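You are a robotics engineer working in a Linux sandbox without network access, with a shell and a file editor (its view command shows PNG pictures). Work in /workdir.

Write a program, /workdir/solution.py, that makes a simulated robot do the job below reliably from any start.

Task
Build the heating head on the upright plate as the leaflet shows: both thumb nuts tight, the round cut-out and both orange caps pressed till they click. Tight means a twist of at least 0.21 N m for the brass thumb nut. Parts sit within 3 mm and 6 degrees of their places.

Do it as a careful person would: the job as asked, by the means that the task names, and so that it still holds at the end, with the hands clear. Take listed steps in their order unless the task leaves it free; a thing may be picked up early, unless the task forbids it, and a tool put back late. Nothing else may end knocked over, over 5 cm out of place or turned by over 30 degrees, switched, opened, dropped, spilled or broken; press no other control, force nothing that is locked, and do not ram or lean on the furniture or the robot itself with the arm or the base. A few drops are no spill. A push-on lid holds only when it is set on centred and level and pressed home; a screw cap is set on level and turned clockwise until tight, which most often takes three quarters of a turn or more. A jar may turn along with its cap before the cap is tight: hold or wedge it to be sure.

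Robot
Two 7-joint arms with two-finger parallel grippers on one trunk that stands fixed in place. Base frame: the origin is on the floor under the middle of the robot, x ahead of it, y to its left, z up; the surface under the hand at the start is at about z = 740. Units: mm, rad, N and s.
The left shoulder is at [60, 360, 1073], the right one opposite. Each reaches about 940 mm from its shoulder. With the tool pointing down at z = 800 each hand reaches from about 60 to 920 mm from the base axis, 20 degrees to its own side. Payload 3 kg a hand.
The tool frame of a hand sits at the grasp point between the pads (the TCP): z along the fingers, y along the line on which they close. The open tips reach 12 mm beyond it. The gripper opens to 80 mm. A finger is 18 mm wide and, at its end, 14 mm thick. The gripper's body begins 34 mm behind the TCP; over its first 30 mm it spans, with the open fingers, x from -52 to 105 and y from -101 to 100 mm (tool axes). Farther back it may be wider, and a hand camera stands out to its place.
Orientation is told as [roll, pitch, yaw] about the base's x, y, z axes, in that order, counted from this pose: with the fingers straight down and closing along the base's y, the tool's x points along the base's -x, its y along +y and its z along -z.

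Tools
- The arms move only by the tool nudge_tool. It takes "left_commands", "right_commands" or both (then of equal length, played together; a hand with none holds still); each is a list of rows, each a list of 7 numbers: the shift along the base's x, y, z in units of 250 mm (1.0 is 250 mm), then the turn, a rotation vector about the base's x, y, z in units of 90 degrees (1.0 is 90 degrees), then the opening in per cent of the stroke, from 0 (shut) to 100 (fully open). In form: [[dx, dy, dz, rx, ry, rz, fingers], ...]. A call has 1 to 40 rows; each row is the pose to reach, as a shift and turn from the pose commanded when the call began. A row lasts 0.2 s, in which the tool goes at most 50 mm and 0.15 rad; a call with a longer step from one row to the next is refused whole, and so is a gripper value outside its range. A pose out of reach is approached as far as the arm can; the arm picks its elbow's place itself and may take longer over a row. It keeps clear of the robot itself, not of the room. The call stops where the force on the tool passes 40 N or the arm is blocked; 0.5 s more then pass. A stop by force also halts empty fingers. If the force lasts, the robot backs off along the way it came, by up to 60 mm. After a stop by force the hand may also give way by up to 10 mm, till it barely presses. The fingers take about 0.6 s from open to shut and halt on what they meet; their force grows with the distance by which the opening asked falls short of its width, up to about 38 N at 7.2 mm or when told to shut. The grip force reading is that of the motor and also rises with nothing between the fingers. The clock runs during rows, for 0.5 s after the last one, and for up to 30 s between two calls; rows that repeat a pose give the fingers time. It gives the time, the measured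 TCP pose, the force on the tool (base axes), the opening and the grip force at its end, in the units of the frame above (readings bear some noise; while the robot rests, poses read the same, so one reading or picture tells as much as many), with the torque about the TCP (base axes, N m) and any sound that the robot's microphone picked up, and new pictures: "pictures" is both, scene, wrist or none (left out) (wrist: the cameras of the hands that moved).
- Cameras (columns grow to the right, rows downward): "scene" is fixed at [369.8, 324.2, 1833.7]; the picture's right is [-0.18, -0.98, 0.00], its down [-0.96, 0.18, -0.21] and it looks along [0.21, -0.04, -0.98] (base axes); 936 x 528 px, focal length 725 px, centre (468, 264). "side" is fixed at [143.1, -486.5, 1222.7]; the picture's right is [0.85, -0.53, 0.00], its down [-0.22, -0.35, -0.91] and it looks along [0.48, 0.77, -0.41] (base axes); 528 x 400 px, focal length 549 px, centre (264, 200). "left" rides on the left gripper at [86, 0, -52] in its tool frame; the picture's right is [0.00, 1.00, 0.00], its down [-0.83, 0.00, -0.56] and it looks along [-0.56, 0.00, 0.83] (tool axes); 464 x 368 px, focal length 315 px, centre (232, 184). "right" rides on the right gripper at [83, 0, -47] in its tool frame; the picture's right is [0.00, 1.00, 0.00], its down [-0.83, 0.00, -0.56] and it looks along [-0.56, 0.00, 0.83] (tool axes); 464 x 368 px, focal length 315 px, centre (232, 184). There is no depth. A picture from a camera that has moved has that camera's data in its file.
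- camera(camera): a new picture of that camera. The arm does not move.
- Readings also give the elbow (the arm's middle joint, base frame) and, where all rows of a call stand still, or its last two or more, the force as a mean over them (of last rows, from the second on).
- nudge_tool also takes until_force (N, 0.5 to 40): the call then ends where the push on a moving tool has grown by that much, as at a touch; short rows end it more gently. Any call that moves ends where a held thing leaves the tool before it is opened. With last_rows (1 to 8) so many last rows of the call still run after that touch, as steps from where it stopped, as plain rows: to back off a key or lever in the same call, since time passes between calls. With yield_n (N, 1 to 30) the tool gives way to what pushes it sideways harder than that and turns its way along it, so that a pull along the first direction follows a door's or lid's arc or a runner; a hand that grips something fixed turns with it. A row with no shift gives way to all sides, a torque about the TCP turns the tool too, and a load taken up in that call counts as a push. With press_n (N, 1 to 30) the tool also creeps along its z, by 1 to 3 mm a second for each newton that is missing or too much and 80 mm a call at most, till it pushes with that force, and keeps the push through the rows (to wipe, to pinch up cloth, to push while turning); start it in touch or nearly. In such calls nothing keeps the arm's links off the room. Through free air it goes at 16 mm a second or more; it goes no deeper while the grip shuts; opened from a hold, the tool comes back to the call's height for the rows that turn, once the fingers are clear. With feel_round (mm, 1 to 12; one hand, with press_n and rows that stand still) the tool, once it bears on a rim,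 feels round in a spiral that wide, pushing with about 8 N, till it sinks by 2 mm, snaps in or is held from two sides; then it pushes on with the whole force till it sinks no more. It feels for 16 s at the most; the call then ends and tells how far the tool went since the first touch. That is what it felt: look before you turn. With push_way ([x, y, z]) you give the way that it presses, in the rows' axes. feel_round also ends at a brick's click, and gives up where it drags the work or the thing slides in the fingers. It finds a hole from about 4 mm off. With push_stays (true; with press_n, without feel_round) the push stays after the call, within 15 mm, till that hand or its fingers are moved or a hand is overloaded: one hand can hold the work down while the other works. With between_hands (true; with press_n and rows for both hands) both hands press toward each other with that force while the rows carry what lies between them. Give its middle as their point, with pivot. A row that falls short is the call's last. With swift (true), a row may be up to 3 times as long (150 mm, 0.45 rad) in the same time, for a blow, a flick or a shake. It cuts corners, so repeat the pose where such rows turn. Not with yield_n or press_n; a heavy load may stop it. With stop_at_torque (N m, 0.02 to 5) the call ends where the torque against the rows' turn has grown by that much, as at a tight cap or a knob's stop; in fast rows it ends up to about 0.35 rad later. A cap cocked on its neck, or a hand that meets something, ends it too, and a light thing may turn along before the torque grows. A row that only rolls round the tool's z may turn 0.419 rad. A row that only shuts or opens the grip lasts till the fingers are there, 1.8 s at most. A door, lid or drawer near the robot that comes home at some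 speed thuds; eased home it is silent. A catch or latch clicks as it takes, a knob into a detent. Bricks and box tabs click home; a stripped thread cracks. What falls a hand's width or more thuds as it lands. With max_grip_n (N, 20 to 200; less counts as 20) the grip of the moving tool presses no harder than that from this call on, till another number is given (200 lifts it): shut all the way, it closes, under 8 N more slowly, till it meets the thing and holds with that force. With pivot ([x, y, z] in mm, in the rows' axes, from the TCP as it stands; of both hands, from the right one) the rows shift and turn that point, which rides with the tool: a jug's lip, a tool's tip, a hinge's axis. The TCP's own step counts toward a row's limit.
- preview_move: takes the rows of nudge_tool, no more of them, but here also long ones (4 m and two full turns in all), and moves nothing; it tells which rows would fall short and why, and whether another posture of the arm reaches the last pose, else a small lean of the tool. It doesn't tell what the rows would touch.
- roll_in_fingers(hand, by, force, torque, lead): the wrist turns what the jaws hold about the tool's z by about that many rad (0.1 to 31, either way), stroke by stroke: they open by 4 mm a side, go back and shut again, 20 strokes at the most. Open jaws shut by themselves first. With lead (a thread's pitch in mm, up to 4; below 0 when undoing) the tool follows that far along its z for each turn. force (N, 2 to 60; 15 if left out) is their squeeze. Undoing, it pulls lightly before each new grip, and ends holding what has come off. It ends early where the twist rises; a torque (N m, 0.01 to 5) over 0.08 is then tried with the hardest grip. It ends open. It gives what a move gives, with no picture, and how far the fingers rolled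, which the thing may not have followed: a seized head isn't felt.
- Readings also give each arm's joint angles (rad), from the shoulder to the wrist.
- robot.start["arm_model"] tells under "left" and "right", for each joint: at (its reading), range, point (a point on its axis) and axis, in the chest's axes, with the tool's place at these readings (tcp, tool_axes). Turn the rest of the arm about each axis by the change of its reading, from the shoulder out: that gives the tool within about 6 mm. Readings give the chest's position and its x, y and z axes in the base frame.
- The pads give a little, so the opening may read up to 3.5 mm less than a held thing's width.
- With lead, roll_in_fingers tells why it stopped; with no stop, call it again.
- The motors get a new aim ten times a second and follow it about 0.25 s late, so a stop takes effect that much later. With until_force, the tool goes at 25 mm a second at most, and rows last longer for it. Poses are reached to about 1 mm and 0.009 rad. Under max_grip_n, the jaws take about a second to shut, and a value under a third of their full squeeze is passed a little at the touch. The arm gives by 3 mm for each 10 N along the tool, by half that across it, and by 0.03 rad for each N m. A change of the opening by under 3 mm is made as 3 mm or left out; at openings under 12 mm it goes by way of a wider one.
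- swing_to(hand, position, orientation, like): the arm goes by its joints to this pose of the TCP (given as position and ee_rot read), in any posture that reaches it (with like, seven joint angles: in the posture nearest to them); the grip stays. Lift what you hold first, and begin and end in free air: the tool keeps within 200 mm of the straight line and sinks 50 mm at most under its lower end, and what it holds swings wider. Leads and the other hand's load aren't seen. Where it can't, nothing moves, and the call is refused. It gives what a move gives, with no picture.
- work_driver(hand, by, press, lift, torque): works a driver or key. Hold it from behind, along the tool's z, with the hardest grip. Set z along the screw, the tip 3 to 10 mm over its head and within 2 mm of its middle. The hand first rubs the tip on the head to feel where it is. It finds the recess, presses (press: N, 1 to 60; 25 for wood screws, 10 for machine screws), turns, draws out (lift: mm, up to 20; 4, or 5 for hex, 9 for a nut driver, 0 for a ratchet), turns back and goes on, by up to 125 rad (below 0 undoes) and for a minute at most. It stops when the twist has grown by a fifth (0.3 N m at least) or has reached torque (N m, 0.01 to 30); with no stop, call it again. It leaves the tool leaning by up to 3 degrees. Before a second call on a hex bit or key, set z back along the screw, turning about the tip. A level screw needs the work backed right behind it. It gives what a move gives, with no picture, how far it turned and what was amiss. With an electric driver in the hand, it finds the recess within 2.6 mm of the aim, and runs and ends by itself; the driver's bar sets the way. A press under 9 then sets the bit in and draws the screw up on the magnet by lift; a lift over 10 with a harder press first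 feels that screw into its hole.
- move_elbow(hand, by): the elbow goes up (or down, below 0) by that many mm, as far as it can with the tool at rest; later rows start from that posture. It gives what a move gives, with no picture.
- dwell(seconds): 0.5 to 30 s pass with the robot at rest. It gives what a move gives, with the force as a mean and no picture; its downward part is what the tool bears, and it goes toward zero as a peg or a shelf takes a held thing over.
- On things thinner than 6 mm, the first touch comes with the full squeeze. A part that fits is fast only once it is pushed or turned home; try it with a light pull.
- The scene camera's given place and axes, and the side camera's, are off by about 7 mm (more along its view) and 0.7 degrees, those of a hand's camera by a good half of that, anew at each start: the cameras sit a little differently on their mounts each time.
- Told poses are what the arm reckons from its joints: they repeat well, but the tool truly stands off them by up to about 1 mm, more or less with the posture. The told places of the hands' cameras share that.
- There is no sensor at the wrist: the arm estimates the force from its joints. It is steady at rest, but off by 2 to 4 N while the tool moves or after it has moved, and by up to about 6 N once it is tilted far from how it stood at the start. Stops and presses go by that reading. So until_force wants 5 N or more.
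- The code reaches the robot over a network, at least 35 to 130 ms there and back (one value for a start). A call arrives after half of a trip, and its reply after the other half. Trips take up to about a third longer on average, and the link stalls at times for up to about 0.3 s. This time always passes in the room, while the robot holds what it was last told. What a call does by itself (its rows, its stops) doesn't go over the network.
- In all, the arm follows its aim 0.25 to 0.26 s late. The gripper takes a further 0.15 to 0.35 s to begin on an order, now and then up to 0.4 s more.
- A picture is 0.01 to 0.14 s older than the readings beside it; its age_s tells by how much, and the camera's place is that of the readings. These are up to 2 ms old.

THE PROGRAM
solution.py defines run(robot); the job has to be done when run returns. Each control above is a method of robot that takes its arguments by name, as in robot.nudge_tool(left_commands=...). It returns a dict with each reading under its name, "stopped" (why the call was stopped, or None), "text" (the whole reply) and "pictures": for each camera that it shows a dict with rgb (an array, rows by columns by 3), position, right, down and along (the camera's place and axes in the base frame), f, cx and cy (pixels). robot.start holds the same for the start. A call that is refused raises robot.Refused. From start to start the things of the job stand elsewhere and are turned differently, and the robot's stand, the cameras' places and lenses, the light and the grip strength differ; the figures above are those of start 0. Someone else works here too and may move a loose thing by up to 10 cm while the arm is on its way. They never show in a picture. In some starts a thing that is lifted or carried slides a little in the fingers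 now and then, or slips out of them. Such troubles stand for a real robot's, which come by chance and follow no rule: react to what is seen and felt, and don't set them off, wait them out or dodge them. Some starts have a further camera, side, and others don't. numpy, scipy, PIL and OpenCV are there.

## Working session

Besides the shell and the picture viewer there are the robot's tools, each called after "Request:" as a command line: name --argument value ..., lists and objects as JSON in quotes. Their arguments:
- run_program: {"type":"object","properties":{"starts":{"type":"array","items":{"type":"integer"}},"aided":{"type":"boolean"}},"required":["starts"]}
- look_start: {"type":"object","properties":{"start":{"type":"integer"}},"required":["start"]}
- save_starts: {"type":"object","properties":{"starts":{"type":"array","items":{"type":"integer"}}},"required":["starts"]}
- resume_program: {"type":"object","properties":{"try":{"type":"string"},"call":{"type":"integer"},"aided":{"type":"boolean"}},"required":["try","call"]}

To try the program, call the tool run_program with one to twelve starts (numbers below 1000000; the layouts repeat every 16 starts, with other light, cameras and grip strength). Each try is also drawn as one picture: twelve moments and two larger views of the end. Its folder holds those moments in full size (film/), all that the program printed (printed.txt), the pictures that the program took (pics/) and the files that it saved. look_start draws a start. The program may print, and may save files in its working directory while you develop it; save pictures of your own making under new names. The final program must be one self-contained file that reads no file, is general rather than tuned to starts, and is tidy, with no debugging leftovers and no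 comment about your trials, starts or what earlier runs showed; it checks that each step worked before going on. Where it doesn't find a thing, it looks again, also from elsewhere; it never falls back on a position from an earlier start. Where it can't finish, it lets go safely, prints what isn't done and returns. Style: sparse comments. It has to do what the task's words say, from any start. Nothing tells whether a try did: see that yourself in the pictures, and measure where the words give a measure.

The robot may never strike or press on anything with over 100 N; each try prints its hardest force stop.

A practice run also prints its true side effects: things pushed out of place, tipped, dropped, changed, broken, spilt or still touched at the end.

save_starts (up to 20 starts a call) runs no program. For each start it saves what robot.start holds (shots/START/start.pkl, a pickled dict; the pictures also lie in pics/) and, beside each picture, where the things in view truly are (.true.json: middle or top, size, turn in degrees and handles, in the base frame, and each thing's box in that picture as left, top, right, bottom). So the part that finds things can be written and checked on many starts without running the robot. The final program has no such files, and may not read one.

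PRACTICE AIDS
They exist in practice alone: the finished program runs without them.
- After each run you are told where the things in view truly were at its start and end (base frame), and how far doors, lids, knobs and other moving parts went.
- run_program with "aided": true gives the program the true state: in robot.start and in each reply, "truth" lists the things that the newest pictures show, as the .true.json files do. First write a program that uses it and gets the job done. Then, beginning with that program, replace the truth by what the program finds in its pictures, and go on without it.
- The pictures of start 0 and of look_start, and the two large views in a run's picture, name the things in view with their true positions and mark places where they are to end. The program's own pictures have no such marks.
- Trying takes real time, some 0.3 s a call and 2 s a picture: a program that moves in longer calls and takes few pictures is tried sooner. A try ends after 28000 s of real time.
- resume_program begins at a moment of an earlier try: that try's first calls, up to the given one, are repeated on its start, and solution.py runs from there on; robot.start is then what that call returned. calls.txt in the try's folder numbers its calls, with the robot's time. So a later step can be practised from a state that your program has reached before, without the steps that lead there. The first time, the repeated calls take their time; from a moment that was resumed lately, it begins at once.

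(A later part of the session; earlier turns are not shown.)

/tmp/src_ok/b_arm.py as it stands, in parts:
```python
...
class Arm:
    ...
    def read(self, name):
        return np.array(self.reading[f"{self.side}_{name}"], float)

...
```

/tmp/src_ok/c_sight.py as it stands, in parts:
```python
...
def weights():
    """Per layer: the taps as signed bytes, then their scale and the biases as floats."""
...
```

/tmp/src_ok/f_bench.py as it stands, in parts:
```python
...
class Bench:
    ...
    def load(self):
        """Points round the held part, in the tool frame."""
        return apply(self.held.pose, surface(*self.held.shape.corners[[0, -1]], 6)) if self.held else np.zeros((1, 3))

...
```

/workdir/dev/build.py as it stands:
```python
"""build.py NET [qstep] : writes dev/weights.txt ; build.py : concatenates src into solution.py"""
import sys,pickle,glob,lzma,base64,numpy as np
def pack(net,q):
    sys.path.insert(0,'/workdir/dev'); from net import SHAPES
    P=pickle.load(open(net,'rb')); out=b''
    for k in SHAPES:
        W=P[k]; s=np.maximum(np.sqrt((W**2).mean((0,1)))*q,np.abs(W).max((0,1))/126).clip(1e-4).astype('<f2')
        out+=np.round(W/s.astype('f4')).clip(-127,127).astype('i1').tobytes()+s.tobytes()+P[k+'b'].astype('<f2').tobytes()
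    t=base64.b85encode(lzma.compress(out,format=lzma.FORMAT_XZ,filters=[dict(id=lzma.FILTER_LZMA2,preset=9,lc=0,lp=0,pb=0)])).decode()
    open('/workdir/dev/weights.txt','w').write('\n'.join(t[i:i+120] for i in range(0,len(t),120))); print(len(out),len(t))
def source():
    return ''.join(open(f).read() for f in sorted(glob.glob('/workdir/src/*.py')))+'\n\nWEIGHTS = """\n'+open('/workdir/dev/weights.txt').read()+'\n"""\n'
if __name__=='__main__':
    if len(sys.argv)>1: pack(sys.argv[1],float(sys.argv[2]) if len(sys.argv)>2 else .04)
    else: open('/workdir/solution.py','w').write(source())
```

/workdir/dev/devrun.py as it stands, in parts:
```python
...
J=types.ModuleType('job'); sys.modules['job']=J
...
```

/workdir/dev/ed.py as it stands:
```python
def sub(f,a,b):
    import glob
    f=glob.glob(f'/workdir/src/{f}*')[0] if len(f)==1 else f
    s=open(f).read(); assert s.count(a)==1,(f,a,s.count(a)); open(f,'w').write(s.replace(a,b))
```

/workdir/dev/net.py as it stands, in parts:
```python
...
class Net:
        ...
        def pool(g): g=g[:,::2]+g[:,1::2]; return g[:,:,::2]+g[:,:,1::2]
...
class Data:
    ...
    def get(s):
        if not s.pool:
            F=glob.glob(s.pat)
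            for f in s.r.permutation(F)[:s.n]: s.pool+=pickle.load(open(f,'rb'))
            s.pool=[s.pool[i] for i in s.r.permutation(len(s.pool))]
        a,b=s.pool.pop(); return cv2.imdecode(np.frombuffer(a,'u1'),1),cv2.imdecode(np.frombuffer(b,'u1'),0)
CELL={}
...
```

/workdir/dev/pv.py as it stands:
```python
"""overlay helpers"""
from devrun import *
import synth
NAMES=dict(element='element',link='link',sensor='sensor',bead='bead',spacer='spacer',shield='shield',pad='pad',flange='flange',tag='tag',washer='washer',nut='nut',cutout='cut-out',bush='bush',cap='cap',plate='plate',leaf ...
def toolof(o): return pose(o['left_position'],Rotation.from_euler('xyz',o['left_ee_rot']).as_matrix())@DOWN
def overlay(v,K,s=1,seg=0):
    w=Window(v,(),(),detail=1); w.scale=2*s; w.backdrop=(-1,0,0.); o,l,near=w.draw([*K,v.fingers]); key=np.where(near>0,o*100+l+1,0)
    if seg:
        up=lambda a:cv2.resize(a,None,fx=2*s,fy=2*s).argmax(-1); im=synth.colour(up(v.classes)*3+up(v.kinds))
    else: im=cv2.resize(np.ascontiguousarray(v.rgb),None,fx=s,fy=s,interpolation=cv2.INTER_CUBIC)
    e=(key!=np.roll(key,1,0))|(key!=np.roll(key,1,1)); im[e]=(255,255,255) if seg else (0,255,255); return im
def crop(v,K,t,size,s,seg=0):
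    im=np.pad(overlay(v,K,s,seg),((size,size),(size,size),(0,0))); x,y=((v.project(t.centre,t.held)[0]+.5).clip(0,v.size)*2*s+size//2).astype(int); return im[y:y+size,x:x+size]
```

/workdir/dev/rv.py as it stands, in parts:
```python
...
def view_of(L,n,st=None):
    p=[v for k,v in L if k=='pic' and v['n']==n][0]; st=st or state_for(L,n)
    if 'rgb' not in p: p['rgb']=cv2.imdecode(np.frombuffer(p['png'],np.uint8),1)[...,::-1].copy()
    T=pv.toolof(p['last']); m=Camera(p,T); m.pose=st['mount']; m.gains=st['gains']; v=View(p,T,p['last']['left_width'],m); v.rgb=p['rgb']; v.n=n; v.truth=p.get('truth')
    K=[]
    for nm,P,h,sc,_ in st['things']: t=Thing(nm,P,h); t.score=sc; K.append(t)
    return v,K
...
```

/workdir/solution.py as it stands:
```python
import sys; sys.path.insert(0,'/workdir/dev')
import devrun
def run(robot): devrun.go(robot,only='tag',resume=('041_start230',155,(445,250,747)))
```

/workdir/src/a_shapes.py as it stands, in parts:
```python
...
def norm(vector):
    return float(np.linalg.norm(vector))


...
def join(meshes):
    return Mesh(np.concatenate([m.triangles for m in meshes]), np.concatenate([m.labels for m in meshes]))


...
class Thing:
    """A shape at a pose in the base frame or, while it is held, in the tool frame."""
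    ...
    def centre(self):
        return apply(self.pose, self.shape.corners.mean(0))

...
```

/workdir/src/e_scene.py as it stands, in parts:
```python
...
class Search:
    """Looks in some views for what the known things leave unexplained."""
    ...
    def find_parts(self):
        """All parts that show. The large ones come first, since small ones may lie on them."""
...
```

View /workdir/v/a.png

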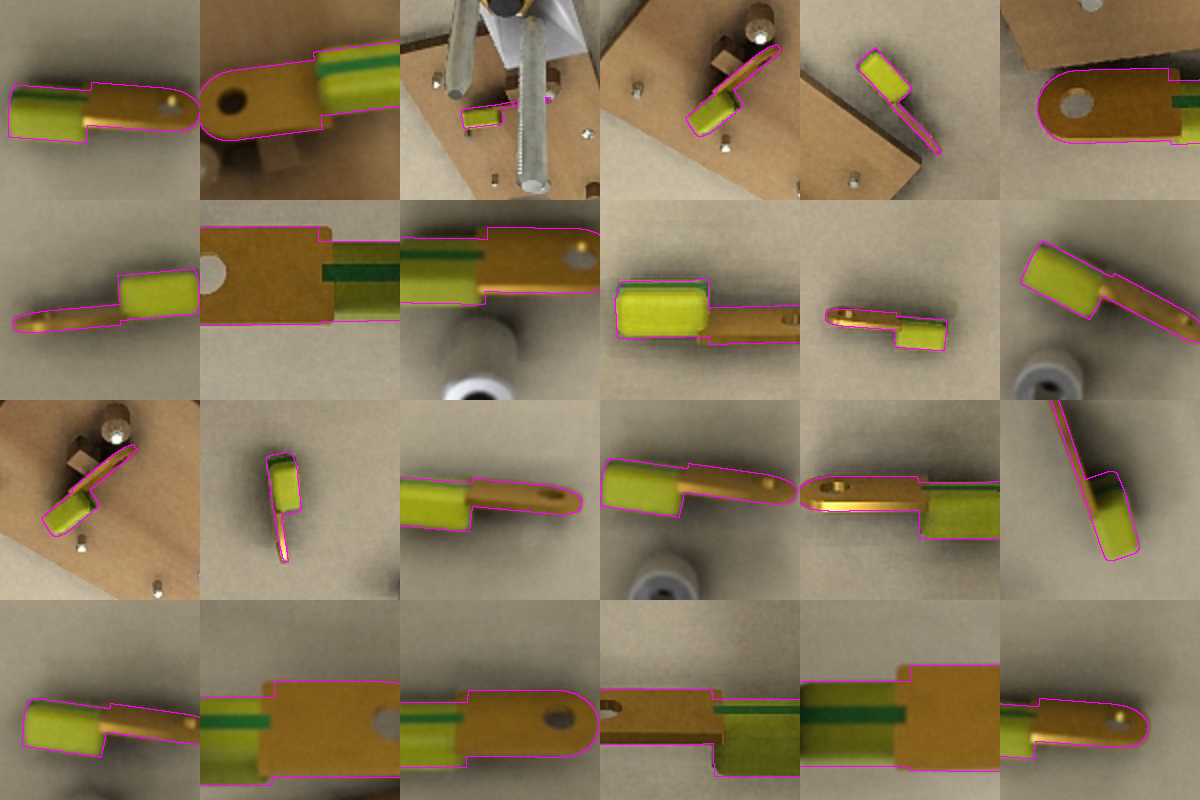

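```bash
cd /workdir/dev; python3 - <<'E'
s=open('net.py').read()
s=s.replace("            s.pool=[s.pool[i] for i in s.r.permutation(len(s.pool))]\n","            if 'real' in s.pat:\n                T=[x for f in glob.glob('/workdir/data/tagside_*.pkl') for x in pickle.load(open(f,'rb'))]; s.pool+=[T[i] for i in s.r.choice(len(T),90)]\n            s.pool=[s.pool[i] for i in s.r.permutation(len(s.pool))]\n",1)
open('net.py','w').write(s)
E
R=($(ls ../runs | grep ^040_ | grep -v start230)); echo ${R[@]}; (timeout 280 python3 joblab.py gen ${R[@]:0:4} > /tmp/a.log 2>&1 & timeout 280 python3 joblab.py gen ${R[@]:4} 041_start262 > /tmp/b.log 2>&1; wait); cat /tmp/a.log /tmp/b.log; cat n8.log | head -3; nohup python3 net.py "out='n9.pkl',minutes=16,lr=.001,start='n8.pkl',realp=.6,seed=9" > n9.log 2>&1 &
```

```text
040_start224 040_start225 040_start227 040_start231 040_start232 040_start234 040_start239
040_start224 2612 53s
040_start225 2412 99s
040_start227 2385 143s
040_start231 2412 188s
040_start232 2434 49s
040_start234 2370 95s
040_start239 2415 139s
041_start262 501 150s
039_start209 1226 24s
039_start211 1092 46s
039_start214 1015 67s
```

```bash
cd /workdir; sed -n 1,32p src/a_shapes.py; cat src/b_arm.py; sed -n 1,95p src/c_sight.py
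```

```text
"""Builds the heating head on the upright plate with the left arm.

A small segmentation network labels the hand camera's pictures, shape models are fitted to
those labels, and each part is picked and placed along collision-checked moves.
Units are mm, rad and N; a pose is a 4x4 matrix in the base frame.
"""
import base64
import io
import itertools
import lzma
from contextlib import suppress
from dataclasses import dataclass
from functools import cache, cached_property, partial
from operator import attrgetter

import cv2
import numpy as np
from numpy.linalg import inv as inverse
from scipy import ndimage
from scipy.spatial.transform import Rotation
from scipy.special import softmax

cv2.setNumThreads(1)

# ---------------------------------------------------------------- poses

X, Y, Z = np.eye(3)
DEG = np.pi / 180


def pose(position=(0, 0, 0), rotation=None):
    result = np.eye(4)


# ---------------------------------------------------------------- arm

DOWN = pose(rotation=np.diag([-1.0, 1.0, -1.0]))
FULL_OPENING, TIP = 80.0, 12.0


def tool_pose(position, yaw=0.0, pitch=0.0, roll=0.0):
    """With the fingers down the camera lies towards -x; a positive pitch raises it."""
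    return pose(position) @ turn(Z, yaw) @ turn(Y, pitch) @ turn(X, roll) @ DOWN


def blend(start, end, share):
    between = spin(rotvec(end @ inverse(start)) * share) @ start[:3, :3]
    return pose(start[:3, 3] + (end[:3, 3] - start[:3, 3]) * share, between)


def gap(start, end):
    return norm(end[:3, 3] - start[:3, 3]), norm(rotvec(end @ inverse(start)))


class Kinematics:
    def __init__(self, model, chest):
        self.zero = np.array(model["at"])
        self.axes = np.array([unit(axis) for axis in model["axis"]]) @ chest[:3, :3].T
        self.points = apply(chest, model["point"])
        self.tool = chest @ pose(model["tcp"], Rotation.from_matrix(np.transpose(model["tool_axes"])).as_matrix())
        self.low, self.high = np.transpose(model["range"])

    def forward(self, joints):
        """For rows of joint angles: the tool poses, and each joint's axis and a point on it."""
        frame = np.tile(np.eye(4), (len(joints), 1, 1))
        axes, points = np.empty((2, len(joints), 7, 3))
        for i, (axis, point) in enumerate(zip(self.axes, self.points)):
            axes[:, i], points[:, i] = frame[:, :3, :3] @ axis, frame[:, :3, :3] @ point + frame[:, :3, 3]
            step = np.tile(np.eye(4), (len(joints), 1, 1))
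            step[:, :3, :3] = Rotation.from_rotvec(np.outer(joints[:, i] - self.zero[i], axis)).as_matrix()
            step[:, :3, 3] = point - step[:, :3, :3] @ point
            frame = frame @ step
        return frame @ self.tool, axes, points

    def solve(self, targets, swivel=0.0):
        """Postures for these tool poses, and each one's distance from trouble in rad.

        The swivel is the angle of the third joint, which swings the elbow to one side.
        """
        targets = np.reshape(targets, (-1, 4, 4))
        offset = targets[:, :3, 3] - 200 * targets[:, :3, 2] - self.points[0]
        azimuth = np.arctan2(offset[:, 1], offset[:, 0])
        yaw = np.arctan2(-targets[:, 0, 1], targets[:, 1, 1])
        middle = (self.low[6] + self.high[6]) / 2
        joints = np.tile([0.0, 0.2, 0.0, 1.7, 0.0, 1.2, 0.0], (len(targets), 1))
        joints[:, 0], joints[:, 2], joints[:, 6] = -azimuth - swivel, swivel, wrap(yaw - azimuth - middle) + middle
        ease = np.array([1, 1, 0.02, 1, 1, 1, 1])
        for _ in range(20):
            frames, axes, points = self.forward(joints)
            turned = Rotation.from_matrix(targets[:, :3, :3] @ frames[:, :3, :3].transpose(0, 2, 1))
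            error = np.hstack([(targets[:, :3, 3] - frames[:, :3, 3]) / 400, turned.as_rotvec()])
            slopes = np.dstack([np.cross(axes, frames[:, None, :3, 3] - points) / 400, axes]) * ease[:, None]
            normal = slopes.transpose(0, 2, 1) @ slopes + 1e-3 * np.eye(6)
            step = ease * (slopes @ np.linalg.solve(normal, error[..., None]))[..., 0]
            joints = np.clip(joints + step / np.abs(step / 0.5).max(1, keepdims=True).clip(1), self.low, self.high)
        room = np.minimum(joints - self.low, self.high - joints).min(1)
        room = np.min([room, joints[:, 3] - 0.55, joints[:, 5] + 0.15], 0)
        return joints, np.where(np.abs(error).max(1) < 3e-3, room, -1.0)


class Arm:
    def __init__(self, robot, side):
        self.robot, self.side, self.reading = robot, side, robot.start
        self.opening, self.aim, self.sounds = self.width, self.pose, ""

    def read(self, name):
        return np.array(self.reading[f"{self.side}_{name}"], float)

    @property
    def pose(self):
        return pose(self.read("position"), Rotation.from_euler("xyz", self.read("ee_rot")).as_matrix()) @ DOWN

    @property
    def position(self):
        return self.read("position")

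    @property
    def width(self):
        return float(self.read("width"))

    @property
    def force(self):
        return self.read("wrist_force")

    @property
    def joints(self):
        return self.read("joint angles")

    def swing(self, tool, joints):
        """Goes by the joints to a pose, in the posture nearest to these angles; tells whether it could."""
        angles = Rotation.from_matrix(tool[:3, :3] @ DOWN[:3, :3]).as_euler("xyz")
        try:
            self.reading = self.robot.swing_to(hand=self.side, position=tool[:3, 3].tolist(),
                                               orientation=angles.tolist(), like=joints.tolist())
        except self.robot.Refused:
            return False
        self.aim = self.pose
        return not self.reading["stopped"]

    def play(self, poses, **options):
        """One call with a row for each pose; tells why it ended early, if it did."""
        percent = np.clip(100 * self.opening / FULL_OPENING, 0, 100)
        rows = [[*(p[:3, 3] - self.aim[:3, 3]) / 250, *rotvec(p @ inverse(self.aim)) / (np.pi / 2), percent]
                for p in poses]
        self.reading = self.robot.nudge_tool(**{f"{self.side}_commands": np.array(rows).tolist()}, **options)
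        self.sounds += str(self.reading.get("heard", ""))
        distance, angle = gap(self.pose, poses[-1])
        stopped = self.reading["stopped"]
        if stopped or "press_n" in options or "yield_n" in options:
            self.aim = self.pose
        elif distance > 1.3 + 0.3 * norm(self.force) or angle > 0.015:
            self.aim, stopped = self.pose, "off course"
        else:
            self.aim = blend(poses[-1], self.pose, 0.2 if norm(self.force) < 3 else 0)
        return stopped

    def move(self, *waypoints, step=40.0, rest=0, **options):
        """Straight lines through the waypoints; tells why the move ended early, if it did."""
        poses = [self.aim]
        for end in waypoints:
            start = poses[-1]
            distance, angle = gap(start, end)
            count = int(max(1, np.ceil(distance / step), np.ceil(angle / 0.13)))
            poses += [blend(start, end, (i + 1) / count) for i in range(count)]
        poses = poses[1:] + poses[-1:] * rest
        for first in range(0, len(poses), 36):
            stopped = self.play(poses[first:first + 36], **options)
            if stopped:
                return stopped
        return None

    def grip(self, opening, **options):
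        self.opening = opening
        self.play([self.aim] * 2, **options)

    def roll(self, angle, lead, torque):
        """Turns what the jaws hold clockwise and opens them; tells whether it resisted with that torque."""
        self.reading = self.robot.roll_in_fingers(hand=self.side, by=angle, lead=lead, torque=float(torque), force=40)
        self.opening, self.aim = self.width, self.pose
        return "rose to the torque" in str(self.reading["stopped"])


# ---------------------------------------------------------------- pictures

LAYERS = {"stem": (9, 12, 24), "e1": (9, 24, 24), "dn2": (1, 96, 32), "e2": (9, 32, 32), "dn3": (1, 128, 40),
          "e3": (9, 40, 40), "dn4": (1, 160, 40), "e4": (9, 40, 40), "f4": (9, 40, 40), "up3": (1, 40, 40),
          "d3": (9, 40, 40), "up2": (1, 40, 32), "d2": (9, 32, 32), "up1": (1, 32, 24), "d1": (9, 24, 32),
          "head": (1, 32, 25)}
LOOK_ALIKES = (("spacer", "washer", "cutout", "bush", "rod"), ("shield", "plate"), ("pad", "wood"),
               ("nut", "tag", "sensor"), ("tube", "flange"))


def alike(a, b):
    return a == b or any(a in group and b in group for group in LOOK_ALIKES)


KIN = np.array([[alike(a, b) for b in CLASSES] for a in CLASSES])


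@cache
def weights():
    """Per layer: the taps as signed bytes, then their scale and the biases as floats."""
    stream, layers = io.BytesIO(lzma.decompress(base64.b85decode("".join(WEIGHTS.split())))), {}
    for name, shape in LAYERS.items():
        taps = np.frombuffer(stream.read(np.prod(shape)), np.int8).reshape(shape)
        scale, bias = np.frombuffer(stream.read(4 * shape[2]), "<f2").astype(np.float32).reshape(2, -1)
        layers[name] = taps * scale, bias
    return layers


def segment(rgb):
    """For each cell of 2 x 2 pixels, how likely each class and each kind of surface is."""
    def layer(name, x):
        taps, bias = weights()[name]
        if len(taps) == 1:
            return x @ taps[0] + bias
        height, width, padded = *x.shape[:2], np.pad(x, ((1, 1), (1, 1), (0, 0)))
        return sum((padded[i // 3:, i % 3:][:height, :width] @ tap for i, tap in enumerate(taps)), bias)

    def residual(name, x):
        return (layer(name, x) + x).clip(0)

    def down(name, x):
        return layer(name, np.dstack([x[::2, ::2], x[::2, 1::2], x[1::2, ::2], x[1::2, 1::2]])).clip(0)

    def up(name, x):
        return layer(name, x).repeat(2, 0).repeat(2, 1)

    height, width = rgb.shape[:2]
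    rgb = np.pad(rgb, ((0, -height % 16), (0, -width % 16), (0, 0)), "edge")
    colours = np.log((rgb + 30.0) / (170, 160, 145)) @ np.transpose([(1, 1, 1), (6, -6, 0), (3, 3, -6)])
    first = residual("e1", down("stem", colours.astype(np.float32)))
    second = residual("e2", down("dn2", first))
    third = residual("e3", down("dn3", second))
    x = residual("f4", residual("e4", down("dn4", third)))
    x = residual("d2", up("up2", residual("d3", up("up3", x) + third)) + second)
    scores = layer("head", layer("d1", up("up1", x) + first).clip(0))[:height // 2, :width // 2]
    return [(softmax(part, -1) * 255 + 0.5).astype(np.uint8) for part in np.split(scores, [len(CLASSES)], -1)]


def sample(image, points):
    """The image's values at these (column, row) points; zero outside of it."""
    return ndimage.map_coordinates(image, np.moveaxis(points[..., ::-1], -1, 0), np.float32, order=1)


class Camera(Thing):
    """The hand camera in the tool frame, with the gains that give the table its usual colour."""

    def __init__(self, picture, tool):
        axes = Rotation.from_matrix(np.transpose([picture[axis] for axis in ("right", "down", "along")]))
        super().__init__("camera", inverse(tool) @ pose(picture["position"], axes.as_matrix()), True,
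                         prism(rectangle(1, 1), -1, 1, "background"))
        self.gains = np.ones(3)

    def balance(self, pictures):
        self.gains = (160, 148, 127) / np.median([p["rgb"][::4, ::4] for p in pictures], (0, 1, 2)).clip(20)


class View:
    """A labelled picture of the hand camera."""

    def __init__(self, picture, tool, width, mount):
        self.classes, self.kinds = segment((picture["rgb"] * mount.gains).clip(0, 255))
        self.focal, self.centre = picture["f"] / 2, np.array([picture["cx"], picture["cy"]]) / 2 - 0.5
        self.size = np.array(self.kinds.shape[1::-1])
        self.tool, self.width, self.mount = tool, width, mount
        self.fingers = Thing("fingers", np.eye(4), True, fingers(width))

    def camera(self, held=False):
        return self.mount.pose if held else self.tool @ self.mount.pose

    def to_camera(self, thing):
        return inverse(self.camera(thing.held)) @ thing.pose

    def project(self, points, held=False):
```

```bash
cd /workdir; sed -n 1,184p src/d_plan.py
```

```text
# ---------------------------------------------------------------- free space

RANDOM = np.random.default_rng(0)
CORNER, CELLS = np.array([150, -400]), np.array([950, 1500])
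WORKTOP, TABLE_ROUND_STAND = np.array([(290, -200), (900, 950)]), np.array([(-405, -1000), (375, 555)])
PITCH_RANGE, SWIVELS = (-31 * DEG, 46 * DEG), (0.0, -0.45, 0.45, -0.9, 0.9)
WALL, NECK, LEEWAY = 1025.0, 207.0, 14


def within(area, points, margin):
    return ((points[..., :2] > area[0] + margin) & (points[..., :2] < area[1] - margin)).all(-1)


def surface(low, high, spacing):
    """Points over the faces of a box."""
    ticks = [np.linspace(a, b, int(np.ceil((b - a) / spacing)) + 1) for a, b in zip(low, high)]
    grid = np.stack(np.meshgrid(*ticks), -1).reshape(-1, 3)
    return grid[((grid == low) | (grid == high)).any(1)]


def finger_points(width, slack):
    """What the fingers sweep as they shut on a thing of that width, from `slack` further out."""
    inner, outer = width / 2, width / 2 + slack
    one = [surface((-9, inner, -6), (9, outer + 14, TIP), 3)]
    one += [surface((-10.5, inner + 0.3 * back, -back), (10.5, outer + min(26, 11 + 0.6 * back), -back), 4)
            for back in range(10, 36, 4)]
    return np.vstack([np.vstack(one), np.vstack(one) * (1, -1, 1)])


BODY = np.vstack([surface((-18, -101, -50), (18, 101, -34), 7), surface((-24, -101, -92), (24, 101, -56), 9),
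                  surface((-53, -19, -80), (-24, 19, -42), 8), surface((24, -9, -72), (88, 9, -54), 8),
                  apply(pose((86, 0, -52)) @ turn(Y, -34 * DEG), surface((-12, -13, -23), (12, 13, 2), 7))])
WRIST = np.vstack([loop(circle(radius, 36), -back) for back, radius in ((96, 34), (106, 45), (125, 45), (150, 47),
                                                                         (175, 50), (205, 54))])
BOWL = np.array([(np.cos(2.4 * i) * np.sin(a), np.sin(2.4 * i) * np.sin(a), -np.cos(a))
                 for i, a in enumerate(np.arccos(np.linspace(1, 0, 45)))])


def link_points(kinematics, joints):
    """The underside of the links above the hand, as a chain of balls."""
    tools, axes, points = kinematics.forward(joints)
    along, forearm, hinge, wrist = tools[:, :3, 2], axes[:, 4], axes[:, 5], points[:, 5]
    neck = tools[:, :3, 3] - NECK * along
    balls = [((neck + wrist) / 2, 50), (wrist + 10 * hinge, 51), (wrist - 35 * hinge, 53), (wrist - 80 * hinge, 53),
             (wrist - 75 * hinge + 60 * forearm, 48)]
    balls += [(wrist + back * forearm - 35 * hinge, 68) for back in (130, 190, 250)]
    return np.hstack([centre[:, None] + radius * BOWL for centre, radius in balls])


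class Terrain:
    """The height of all that stands about, and how far the arm's links keep off it.

    A hand that is clear of it is also clear further up.
    """

    def __init__(self, things, clutter=TABLE, leeway=LEEWAY):
        points = np.vstack([np.zeros((0, 3, 3)), *[thing.mesh.triangles for thing in things]])
        depth = 1e4 / (points[..., 2:] - 600)
        _, near = rasterize(np.dstack([(points[..., 1::-1] - CORNER[::-1]) * depth, depth]), 1, (0, 0), CELLS[::-1])
        clutter = np.broadcast_to(np.float32(clutter), CELLS // 5).repeat(5, 0).repeat(5, 1)
        self.maps, self.leeway = {0: np.maximum(np.float32(600 + 1e4 * near), clutter)}, leeway
        self.areas = [WORKTOP, *[TABLE_ROUND_STAND + thing.pose[:2, 3] for thing in things if thing.name == "holder"]]

    def on_table(self, points, margin):
        return np.all([within(area, points, margin) for area in self.areas], 0)

    def heights(self, points, margin=0):
        if margin not in self.maps:
            disc = np.hypot(*np.indices((2 * margin + 1,) * 2) - margin) < margin + 0.4
            self.maps[margin] = cv2.dilate(self.maps[0], disc.astype(np.uint8))
        cells = (points[..., :2] - CORNER + 0.5).astype(int).clip(0, CELLS - 1)
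        return self.maps[margin][cells[..., 0], cells[..., 1]]

    def sink(self, points, margin):
        return (self.heights(points, margin) - points[..., 2]).max(-1)

    def lift(self, tools, points, margin):
        """How far each tool pose has to rise for these points of it to be clear."""
        return np.concatenate([self.sink(points @ some[:, :3, :3].transpose(0, 2, 1) + some[:, None, :3, 3], margin)
                               for some in np.array_split(tools, 1 + len(tools) // 80)])

    def hand_lift(self, tools, width, slack, margin, headroom=1.0):
        return np.maximum(self.lift(tools, finger_points(width, slack), margin) + headroom,
                          self.lift(tools, np.vstack([BODY, WRIST]), margin + 3) + margin + 1)

    def arm_lift(self, kinematics, joints, margin):
        return self.sink(link_points(kinematics, joints), margin) + 0.6 * margin


def raised(tools, lifts):
    result = np.array(tools)
    result[..., 2, 3] += lifts
    return result


def past_wall(tools, kinematics, joints):
    """How far the hand or the links reach beyond the line that they must keep from the side wall."""
    hand = tools[:, 1, :3] @ BODY.T + tools[:, 1, 3:]
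    return np.maximum(hand.max(1), link_points(kinematics, joints)[..., 1].max(1)) - WALL


def strain(tools, terrain, kinematics, swivel):
    """What tool poses cost by bringing the arm near its limits or its links near things."""
    joints, room = kinematics.solve(tools, swivel)
    beyond = past_wall(tools, kinematics, joints)
    outreach = np.linalg.norm(tools[:, :2, 3] - NECK * tools[:, :2, 2] - kinematics.points[0, :2], axis=1)
    costs = (10 * (0.35 - room).clip(0) + (0.25 * terrain.arm_lift(kinematics, joints, 28)).clip(0, 4)
             + 0.05 * (beyond + 40).clip(0) + 0.15 * (310 - outreach).clip(0) + 2 * np.abs(swivel))
    touches = terrain.arm_lift(kinematics, joints, terrain.leeway) > 0
    return np.where((room < 0.08) | touches | (beyond > 0), np.inf, costs)


def least_strain(tools, terrain, kinematics, enough):
    """The same with the best swivel for each pose; none is tried where it cannot get the cost under `enough`."""
    costs = strain(tools, terrain, kinematics, 0.0)
    hard = np.flatnonzero((costs > 1) & (enough > 1))
    hard = hard[kinematics.solve(tools[hard])[1] > 0.03] if len(hard) else hard
    if len(hard):
        others = strain(tools[hard].repeat(4, 0), terrain, kinematics, np.tile(SWIVELS[1:], len(hard)))
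        costs[hard] = np.minimum(costs[hard], others.reshape(-1, 4).min(1))
    return costs


def first_fit(tools, costs, terrain, kinematics, limit=np.inf):
    """The least cost under the limit, the arm's strain included, and the number of the tool pose that has it."""
    best, order = (limit, None), np.argsort(costs)[:np.isfinite(costs).sum()]
    for first in range(0, min(len(order), 1500), 60):
        batch = order[first:first + 60]
        if costs[batch[0]] >= best[0]:
            break
        total = costs[batch] + least_strain(tools[batch], terrain, kinematics, best[0] - costs[batch])
        if total.min() < best[0]:
            best = total.min(), batch[total.argmin()]
    return best


def tool_grid(yaws, pitches, rolls=(0,), *extras, jitter=0):
    """Tool poses at the origin for all combinations of these angles in degrees, and those combinations."""
    yaw, pitch, roll, *extras = (a.ravel() for a in np.meshgrid(yaws, pitches, rolls, *extras))
    angles = ([yaw, roll, pitch] + RANDOM.uniform(-jitter, jitter, (3, len(yaw)))) * DEG
    tools = np.tile(np.eye(4), (len(yaw), 1, 1))
    tools[:, :3, :3] = Rotation.from_euler("ZXY", angles.T).as_matrix() @ DOWN[:3, :3]
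    return tools, angles[0], angles[2], angles[1], *extras


def plan_view(target, distance, terrain, lowest, kinematics, mount, start, earlier):
    """A tool pose that shows a point from about that far, and from another side than the earlier eyes did."""
    tools, _, _, _, far = tool_grid(np.arange(0, 360, 20), (-10, 5, 20, 35), (0,), (1, 1.25, 1.55, 1.9, 2.4))
    back = tools[:, :3, :3] @ mount[:3, :3] @ unit((0, 0.1, -1))
    tools[:, :3, 3] = target + back * distance * far[:, None] - tools[:, :3, :3] @ mount[:3, 3]
    sight = target + back[:, None] * np.arange(12, distance, 5)[:, None]
    turned = np.arccos(((tools[:, :3, :3] * start[:3, :3]).sum((1, 2)) / 2 - 0.5).clip(-1, 1))
    costs = 4 * (far - 1) + 0.4 * turned + 2 * (0.85 - back[:, 2]).clip(0)
    costs += 3.0 * (terrain.sink(sight, 0) > 0) + 3.0 * (terrain.sink(sight, 9) > 0)
    for eye in earlier:
        costs += 5 * np.exp((back @ unit(eye - target) - 1) / 0.1)
    costs[(terrain.hand_lift(tools, 40, 20, 9, 12) > 0) | (tools[:, 2, 3] < lowest + TIP)] = np.inf
    _, index = first_fit(tools, costs, terrain, kinematics)
    return None if index is None else tools[index]


def plan_route(start, joints, end, terrain, lowest, kinematics, opening, load):
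    """Waypoints that rise and cross over to a pose; they turn the wrist the way it can go."""
    path = kinematics.forward(np.linspace(joints, kinematics.solve(end)[0][0], 25))[0]
    path[:, :3, 3] += np.linspace(start[:3, 3] - path[0, :3, 3], end[:3, 3] - path[-1, :3, 3], len(path))
    postures = kinematics.solve(path, joints[2])[0]
    path[:, 1, 3] -= past_wall(path, kinematics, postures).clip(0)
    path[0], path[-1] = start, end
    steps = np.array([gap(a, b) for a, b in zip(path, path[1:])]).sum(0)
    margin = 3 if gap(start, raised(end, start[2, 3] - end[2, 3]))[0] < 10 and steps[1] < 0.1 else 12
    dense = np.array([blend(a, b, share) for a, b in zip(path, path[1:]) for share in (0, 0.33, 0.67)])
    points = np.vstack([finger_points(opening, 0)[::3], BODY, WRIST, load])
    lifts = np.maximum(terrain.lift(dense, points, margin) + margin,
                       terrain.arm_lift(kinematics, postures, terrain.leeway if margin == 3 else 45).repeat(3)[:-3])
    if margin > 3:
        lifts = np.maximum(lifts, lowest - (dense[:, 2, :3] @ points.T + dense[:, 2, 3:]).min(1))
    count = int(np.clip(max(steps[0] / 36, steps[1] / 0.12) + 2, 2, len(path)))
    chosen = np.linspace(0, len(dense) - 1, count).round().astype(int)
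    heights = ndimage.maximum_filter1d(dense[:, 2, 3] + lifts, 2 * chosen[1] + 5)[chosen]
    heights[[0, -1]] = np.maximum(heights[[0, -1]], (start[2, 3], end[2, 3]))
    heights = np.minimum(np.maximum.accumulate(heights), np.maximum.accumulate(heights[::-1])[::-1])
    return [raised(tool, height - tool[2, 3]) for tool, height in zip([*dense[chosen[:-1]], end], heights)]
```

```bash
cd /workdir/dev; python3 - <<'E'
from ed import sub
sub('g','''            if stalls == 2:
                return True
        return False
''','''            if stalls == 2:
                return True
        print("A nut was rolled down but not felt to be tight.")
        return False
''')
E
sed -n 96,221p ../src/c_sight.py; cat t7.py | cut -c1-220; cat n9.log
```

```text
        """The cells that show these points, and their depths."""
        local = apply(inverse(self.camera(held)), points)
        return local[..., :2] / local[..., 2:].clip(5) * self.focal + self.centre, local[..., 2]

    def bounds(self, things, margin=0.0):
        corners = [apply(thing.pose, thing.shape.corners) for thing in things]
        cells = np.vstack([self.project(c, thing.held)[0] for c, thing in zip(corners, things)])
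        return np.floor(cells.min(0) - margin).clip(0, self.size), np.ceil(cells.max(0) + margin).clip(0, self.size)


class Window:
    """The part of a view round some things (or all of it), with the other things drawn into it once."""

    def __init__(self, view, things, others, margin=10.0, detail=3):
        low, high = view.bounds(things, margin) if things else (np.zeros(2), view.size)
        self.view, self.low, self.cells = view, low, (high - low).astype(int)
        self.scale = int(np.clip(170 / np.sqrt(self.cells.prod() + 1), 1, detail))
        self.region = np.s_[int(low[1]):int(high[1]), int(low[0]):int(high[0])]
        self.maps, self.backdrop = {}, (-1, 0, 0.0)
        if self.cells.min() > 3:
            near = [other for other in [*others, view.fingers] if other not in things and self.overlaps(other)]
            _, labels, nearness = self.draw(near)
            self.backdrop = -1, labels, nearness

    def overlaps(self, thing):
        low, high = self.view.bounds([thing])
        return (np.minimum(high, self.low + self.cells) > np.maximum(low, self.low)).all()

    def place(self, points):
        """Which of these points fall inside, the rows and columns of their cells, and their depths."""
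        cells, depths = self.view.project(points)
        inside = ((cells > self.low) & (cells < self.low + self.cells - 1)).all(-1) & (depths > 20)
        column, row = np.moveaxis(((cells - self.low) * inside[..., None] + 0.5).astype(int), -1, 0)
        return inside, (row, column), depths

    def draw(self, things):
        """Per pixel: which of the things shows (-1 for none), the label and the inverse depth."""
        size = self.cells * self.scale
        if not things:
            return np.full(size[::-1], -1), np.zeros(size[::-1], int), np.zeros(size[::-1])
        mesh = join([thing.shape.at(self.view.to_camera(thing)) for thing in things])
        centre = (self.view.centre - self.low + 0.5) * self.scale - 0.5
        index, nearness = rasterize(mesh.triangles, self.view.focal * self.scale, centre, size)
        owners = np.repeat(np.arange(len(things)), [len(thing.shape.labels) for thing in things])
        front = nearness > self.backdrop[2]
        return [np.where(front, new, old) for new, old in zip((owners[index], mesh.labels[index], nearness),
                                                              self.backdrop)]

    def likelihood(self, members, kind=None):
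        """How likely each cell shows one of these classes, and that kind of surface if one is given."""
        key = members.tobytes(), kind
        if key not in self.maps:
            self.maps[key] = self.view.classes[self.region][..., members].sum(-1, np.float32) / 255
            if kind is not None:
                self.maps[key] *= self.view.kinds[self.region][..., kind] / np.float32(255)
        return self.maps[key]

    def resemblance(self, number):
        return 0.6 * self.likelihood(np.arange(len(CLASSES)) == number) + 0.4 * self.likelihood(KIN[number])

    def outline(self, things):
        """Points on the drawn edges: their things, cells, normals, depths and the labels on either side."""
        owners, labels, nearness = (a.ravel() for a in self.draw(things))
        width, height = self.cells * self.scale
        keys, inner = owners * 100 + labels, np.zeros((height, width), bool)
        inner[3:-4, 3:-4] = True
        pairs = [np.flatnonzero((keys != np.roll(keys, -step)) & inner.ravel()) + [[0], [step]] for step in (1, width)]
        a, b = np.hstack(pairs)
        apart = np.abs(nearness[a] - nearness[b]) > (1 + 3 / (self.view.focal * self.scale * nearness[a] + 1e-9)
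                                                     ) * nearness[a] * nearness[b]
        side_a, side_b = labels[a] % 3 == SIDE, labels[b] % 3 == SIDE
        first = np.where(apart | (side_a == side_b), nearness[a] > nearness[b], side_a) & (nearness[a] > 0)
        a, b = np.where(first, a, b), np.where(first, b, a)
        keep = np.flatnonzero((owners[a] >= 0) & (labels[a] != labels[b]) & (labels[a] > 2))
        keep = keep[::1 + len(keep) // (400 + 100 * len(things))]
        a, b = a[keep], b[keep]
        around = np.array([(i, j) for i in range(-2, 3) for j in range(-2, 3)])
        inside = keys[a[:, None] + around @ (1, width)] == keys[a, None]
        outside = keys[b[:, None] + around @ (1, width)] == keys[b, None]
        pixel_a, pixel_b = np.column_stack([a % width, a // width]), np.column_stack([b % width, b // width])
        normals = (outside * 1.0 - inside) @ (around / (1 + 0.3 * (around ** 2).sum(1))[:, None]) + pixel_b - pixel_a
        normals /= np.linalg.norm(normals, axis=1, keepdims=True) + 1e-9
        cells = ((pixel_a + pixel_b) / 2 + 0.5) / self.scale - 0.5
        return owners[a], cells, normals, 1 / nearness[a], labels[a], labels[b]

    def search(self, cells, normals, inner, outer, reach):
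        """How far along each normal the picture has that edge, and how plain it is there."""
        steps = np.linspace(-2 * reach, 2 * reach, 2 * int(2.5 * reach + 1) + 1)
        points = (cells[:, None] + normals[:, None] * steps[:, None]).clip(0, self.cells - 1)
        drops = np.zeros((len(cells), len(steps) - 1))
        for a, b in set(zip(inner, outer)):
            chosen, members = (inner == a) & (outer == b), KIN[a // 3]
            if a // 3 == b // 3:
                fall, rise = (np.diff(sample(self.likelihood(members, c % 3), points[chosen])) for c in (a, b))
                drops[chosen] = np.minimum(-fall, rise)
            else:
                members = np.arange(len(CLASSES)) == a // 3 if members[b // 3] else members
                drops[chosen] = -np.diff(sample(self.likelihood(members), points[chosen]))
        places = (steps[1:] + steps[:-1]) / 2
        drops = drops.clip(0) * np.exp(-0.5 * (places / reach) ** 2)
        strength = drops.sum(1)
        return drops @ places / (strength + 1e-6), strength.clip(0, 1)

    def overlap(self, thing):
        """In cells: what is seen of the thing as drawn, what is drawn or seen, and what could be seen."""
        owners, labels, _ = self.draw([thing])
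        shrink = partial(cv2.resize, dsize=self.cells, interpolation=cv2.INTER_AREA)
        common = either = 0.0
        for number in set(thing.shape.labels // 3) - {0}:
            drawn = shrink(np.float32((owners == 0) & (labels // 3 == number)))
            taken = shrink(np.float32((owners < 0) & (KIN[number][labels // 3] | (labels % 3 == MARK))))
            seen = self.resemblance(number)
            near = cv2.dilate(drawn, np.ones((9, 9), np.uint8)) * (1 - cv2.dilate(taken, np.ones((3, 3), np.uint8)))
            shared = np.minimum(drawn, seen)
            common, either = common + shared.sum(), either + (drawn + (seen - shared) * near).sum()
        kinds = np.dstack([shrink(np.float32((owners == 0) & (labels % 3 == kind))) for kind in range(3)])
        seen = self.view.kinds[self.region] / 255 * kinds.sum(2, keepdims=True)
        shared = np.minimum(kinds, seen).sum((0, 1))
        return common, either, kinds.sum(), shared, np.maximum(kinds, seen).sum((0, 1))


def windows_on(things, views, others, **options):
    windows = [Window(view, things, others, **options) for view in views]
    return [window for window in windows if window.cells.min() > 3]


from pv import *
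st=pickle.load(open('/workdir/shots/0/start.pkl','rb'))
KN=Kinematics(st['arm_model']['left'],pose(st['chest position'],np.transpose(st['chest axes'])))
ORDER=[('element',0,-61),('link',37,-22),('sensor',-37,-30),('bead',19,3),('bead',-19,3),('spacer',56,0),('spacer',-56,0),('shield',0,8),('pad',0,20),('flange',0,30),('tag',56,40),('washer',-56,40),
 ('nut',56,42),('nut',-56,42),('cutout',0,36),('bush',19,32),('bush',-19,32),('cap',19,52),('cap',-19,52)]
def ypr(T): return np.round(Rotation.from_matrix(T[:3,:3]@DOWN[:3,:3]).as_euler('ZXY',degrees=True)[[0,2,1]]).astype(int)
def scene(s):
    K,_=pickle.load(open(f'/workdir/data/scene_{s}.pk','rb')); return [Thing(n,p) for n,p in K]
if __name__=='__main__':
  for s in eval(sys.argv[1]):
    K=scene(s); P=[t for t in K if t.name=='stand'][0].pose@shift(z=PLATE_HEIGHT); done=[]; out=[]; t0=time.process_time()
    for n,y,z in ORDER:
        c=[t for t in K if t.name==n and t not in done]
        if not c: continue
        t=c[0]; te=Terrain([o for o in K if o is not t]); g=plan_grasp(t,te,KN)
        if not g:
            d=plan_drag(t,te,KN); out.append(f'{n}:NONE{np.round(t.centre).astype(int)}'+(f'drag{ypr(d[0])}{(d[-1]-d[0])[:2,3].round()}' if d is not None else ''))
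        else:
            H=inverse(g.tool)@t.pose; p=righting_pitch(n,H)/DEG
            if g.cost>(11 if n in('cap','cutout') else 3): out.append(f'{n}:{g.cost:.1f}{ypr(g.tool)}sw{SWIVELS[np.argmin([strain(g.tool[None],te,KN,x)[0] for x in SWIVELS])]}'+(f'rp{p:.0f}' if g.firm else 'loose'))
        t.pose=P@shift(0,y,z); done.append(t)
    print(s,f'{time.process_time()-t0:.0f}s',' '.join(out),flush=True)
```

```bash
cd /workdir/dev; cat > regress.py <<'E'
from devrun import *
import rv,collections
net=sys.argv[1]; J.WEIGHTS=open(f'weights_{net}.txt').read(); R=collections.defaultdict(list)
for run in sys.argv[2:]:
    L=harness.load(run,False); S=[v for k,v in L if k=='state' and v['tag']=='review' and len(v['views'])==2][:40]
    for st in S:
        V=[rv.view_of(L,n,st)[0] for n in st['views']]; K=[]
        for nm,P,h,sc,hd in st['things']:
            if nm not in HOLDS or hd: t=Thing(nm,P,h); K.append(t)
        F=Search(V,K).find_parts(); T=V[-1].truth
        for t in F:
            nm=dict(cutout='cut-out').get(t.name,t.name); e=[norm(t.centre-x['centre']) for v in V for x in v.truth if x['name'].endswith(nm)]
            if min(e,default=99)<4: R[t.name].append(t.score)
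            elif t.name not in('nut','cap','cutout') and t.score>.5 and t.centre[1]>-100: R['FALSE'].append(t.score)
print(net,' '.join(f'{k}:{len(v)}/{np.mean(v):.3f}' for k,v in sorted(R.items())))
E
sleep 540; cat n9.log
```

```text
0.17 step 2722 syn/real [[0.1591, 0.0757], [0.0829, 0.0527]]
0.33 step 5662 syn/real [[0.1632, 0.0772], [0.0903, 0.0533]]
0.50 step 8644 syn/real [[0.1529, 0.0724], [0.0822, 0.0508]]
```

```bash
cd /workdir/dev; while pgrep -f net.py >/dev/null; do sleep 5; done; cat n9.log; python3 build.py n9.pkl; cp weights.txt weights_n9.txt
```

```text
0.17 step 2722 syn/real [[0.1591, 0.0757], [0.0829, 0.0527]]
0.33 step 5662 syn/real [[0.1632, 0.0772], [0.0903, 0.0533]]
0.50 step 8644 syn/real [[0.1529, 0.0724], [0.0822, 0.0508]]
0.67 step 11667 syn/real [[0.1521, 0.0717], [0.0761, 0.0533]]
0.83 step 14653 syn/real [[0.1534, 0.0675], [0.071, 0.0477]]
end 17466 [[0.1281, 0.0654], [0.069, 0.044]]
111908 115455
```

```bash
cd /workdir/dev; (python3 tagtest.py n9 | cut -c1-130 > /tmp/a.log; python3 regress.py n9 040_start230 041_start261 041_start277 >> /tmp/a.log) & (python3 regress.py n7 040_start230 041_start261 041_start277 > /tmp/b.log); wait; cat /tmp/a.log /tmp/b.log
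```

```text
n9 041_start245 [157, 160] 0 ['tag:0.90[445.7 196.6 745. ][-0.3  0.6 -0. ]'] [] (array([-96,   0,   0]), np.float64(0.7), True, 15
n9 041_start277 [171, 174] 0 ['tag:0.85[504.2  -6.4 745. ][ 0.2 -0.4 -0. ]'] [] (array([179,   0,   0]), np.float64(0.0), True, 15
n9 041_start277 [123, 130] 0 ['tag:0.82[464.8   1.  744.9][ 0.8  0.  -0.1]'] [] (array([3, 0, 0]), np.float64(0.0), True, 15.5) 0.
n9 041_start246 [89, 93] 0 ['tag:0.79[445.6 255.  745.1][0.6 0.  0.1]'] [] (array([174,   0,   0]), np.float64(0.9), True, 15.5) 0
n9 041_start246 [145, 148] 103 ['tag:0.72[447.1 239.3 745.1]t104[ 0.1  0.3 -1.9]'] [] (array([-16,  40,   0]), np.float64(12.2), T
n9 041_start246 [70, 73] 50 ['tag:0.77[553.2 263.9 756.6]t47[ 1.2  0.9 -0.4]'] [] (array([-179,    3,  -10]), np.float64(15.8), Fa
n9 041_start230 [69, 72] 50 ['tag:0.67[552.6 263.  756.5]t48[ 0.6 -0.  -0.5]'] [] (array([-1, -6,  9]), np.float64(16.1), False, 1
n9 041_start230 [158, 161] 103 ['tag:0.65[444.5 249.9 746. ]t103[-0.5 -0.1 -1. ]'] [] (array([-105,   40,    0]), np.float64(12.6)
n9 040_start230 [358, 363] 50 ['tag:0.78[553.  263.  756.1]t47[ 1.  -0.  -0.9]'] [] (array([ 3, -2,  9]), np.float64(15.9), False,
n9 040_start230 [382, 385] 103 ['tag:0.61[444.9 154.9 746.2]t103[-0.1 -0.1 -0.8]'] [] (array([13, 40,  0]), np.float64(12.6), True
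n9 040_start230 [388, 391] 103 ['tag:0.61[444.9 154.7 746. ]t102[-0.1 -0.3 -1. ]'] [] (array([13, 40,  0]), np.float64(12.6), True
n9 040_start230 [519, 522] 103 ['tag:0.55[444.8 155.2 745.5]t103[-0.2  0.2 -1.5]'] [] (array([13, 40,  0]), np.float64(12.8), True
n9 040_start230 [545, 553] 103 ['tag:0.70[444.5 155.5 745.9]t103[-0.5  0.5 -1.1]'] [] (array([14, 40,  0]), np.float64(12.3), True
n9 040_start225 [376, 379] 0 ['tag:0.87[667.6 160.2 753.1][-0.4  0.2  0.1]'] [] (array([2, 0, 0]), np.float64(3.0), True, 15.5) 0.
n9 040_start225 [395, 400] 0 ['tag:0.89[544.6 160.5 745. ][-0.4  0.5 -0. ]'] [] (array([-91,   0,   0]), np.float64(0.0), True, 15
n9 040_start227 [339, 342] 0 ['tag:0.88[562.2  33.5 752.9][ 0.2  0.5 -0.1]'] [] (array([174,   0,   0]), np.float64(0.0), True, 15
n9 040_start232 [351, 354] 18 ['tag:0.74[646.8 217.4 754.3]t174[ 0.8  0.4 -5.7]'] [] (array([-166,   40,    0]), np.float64(20.5),
n9 FALSE:7/0.665 bead:10/0.735 bush:12/0.804 cap:4/0.704 element:2/0.662 flange:7/0.811 link:3/0.654 nut:18/0.840 pad:19/0.904 sensor:6/0.813 shield:2/0.828 spacer:22/0.738 tag:30/0.710 washer:15/0.745
n7 FALSE:8/0.627 bead:10/0.742 bush:13/0.776 cap:3/0.769 element:2/0.657 flange:7/0.790 link:2/0.679 nut:20/0.800 pad:17/0.927 sensor:6/0.818 shield:2/0.827 spacer:20/0.744 tag:30/0.691 washer:16/0.727
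```

```bash
cd /workdir/dev; python3 build.py; ./bk; cp -r ../src /tmp/src_f1; cp ../solution.py /tmp/solution_f1.py; cd /tmp; python3 -c "
import importlib.util,time,sys
t=time.time(); s=importlib.util.spec_from_file_location('solution','/workdir/solution.py'); m=importlib.util.module_from_spec(s); s.loader.exec_module(m); m.weights(); print('ok',time.time()-t)"; cd /workdir; wc solution.py; awk 'length>120' solution.py | wc -l; sed '/^WEIGHTS = /,$d' solution.py | grep -n -E "open\(|truth|pickle|print\(|import " ; python3 -m pyflakes solution.py 2>&1 | head; free -m
```

```text
ok 0.3719775676727295
  2946  13225 217124 solution.py
0
7:import base64
8:import io
9:import itertools
10:import lzma
11:from contextlib import suppress
12:from dataclasses import dataclass
13:from functools import cache, cached_property, partial
14:from operator import attrgetter
16:import cv2
17:import numpy as np
18:from numpy.linalg import inv as inverse
19:from scipy import ndimage
20:from scipy.spatial.transform import Rotation
21:from scipy.special import softmax
1901:        print("A nut was rolled down but not felt to be tight.")
1977:        print(f"Stopped: {reason}. Not fitted: {', '.join(step.name for step in remaining)}.")
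python3.13: No module named pyflakes
               total        used        free      shared  buff/cache   available
Mem:            3984         420        2732          13        1093        3564
Swap:              0           0           0
```

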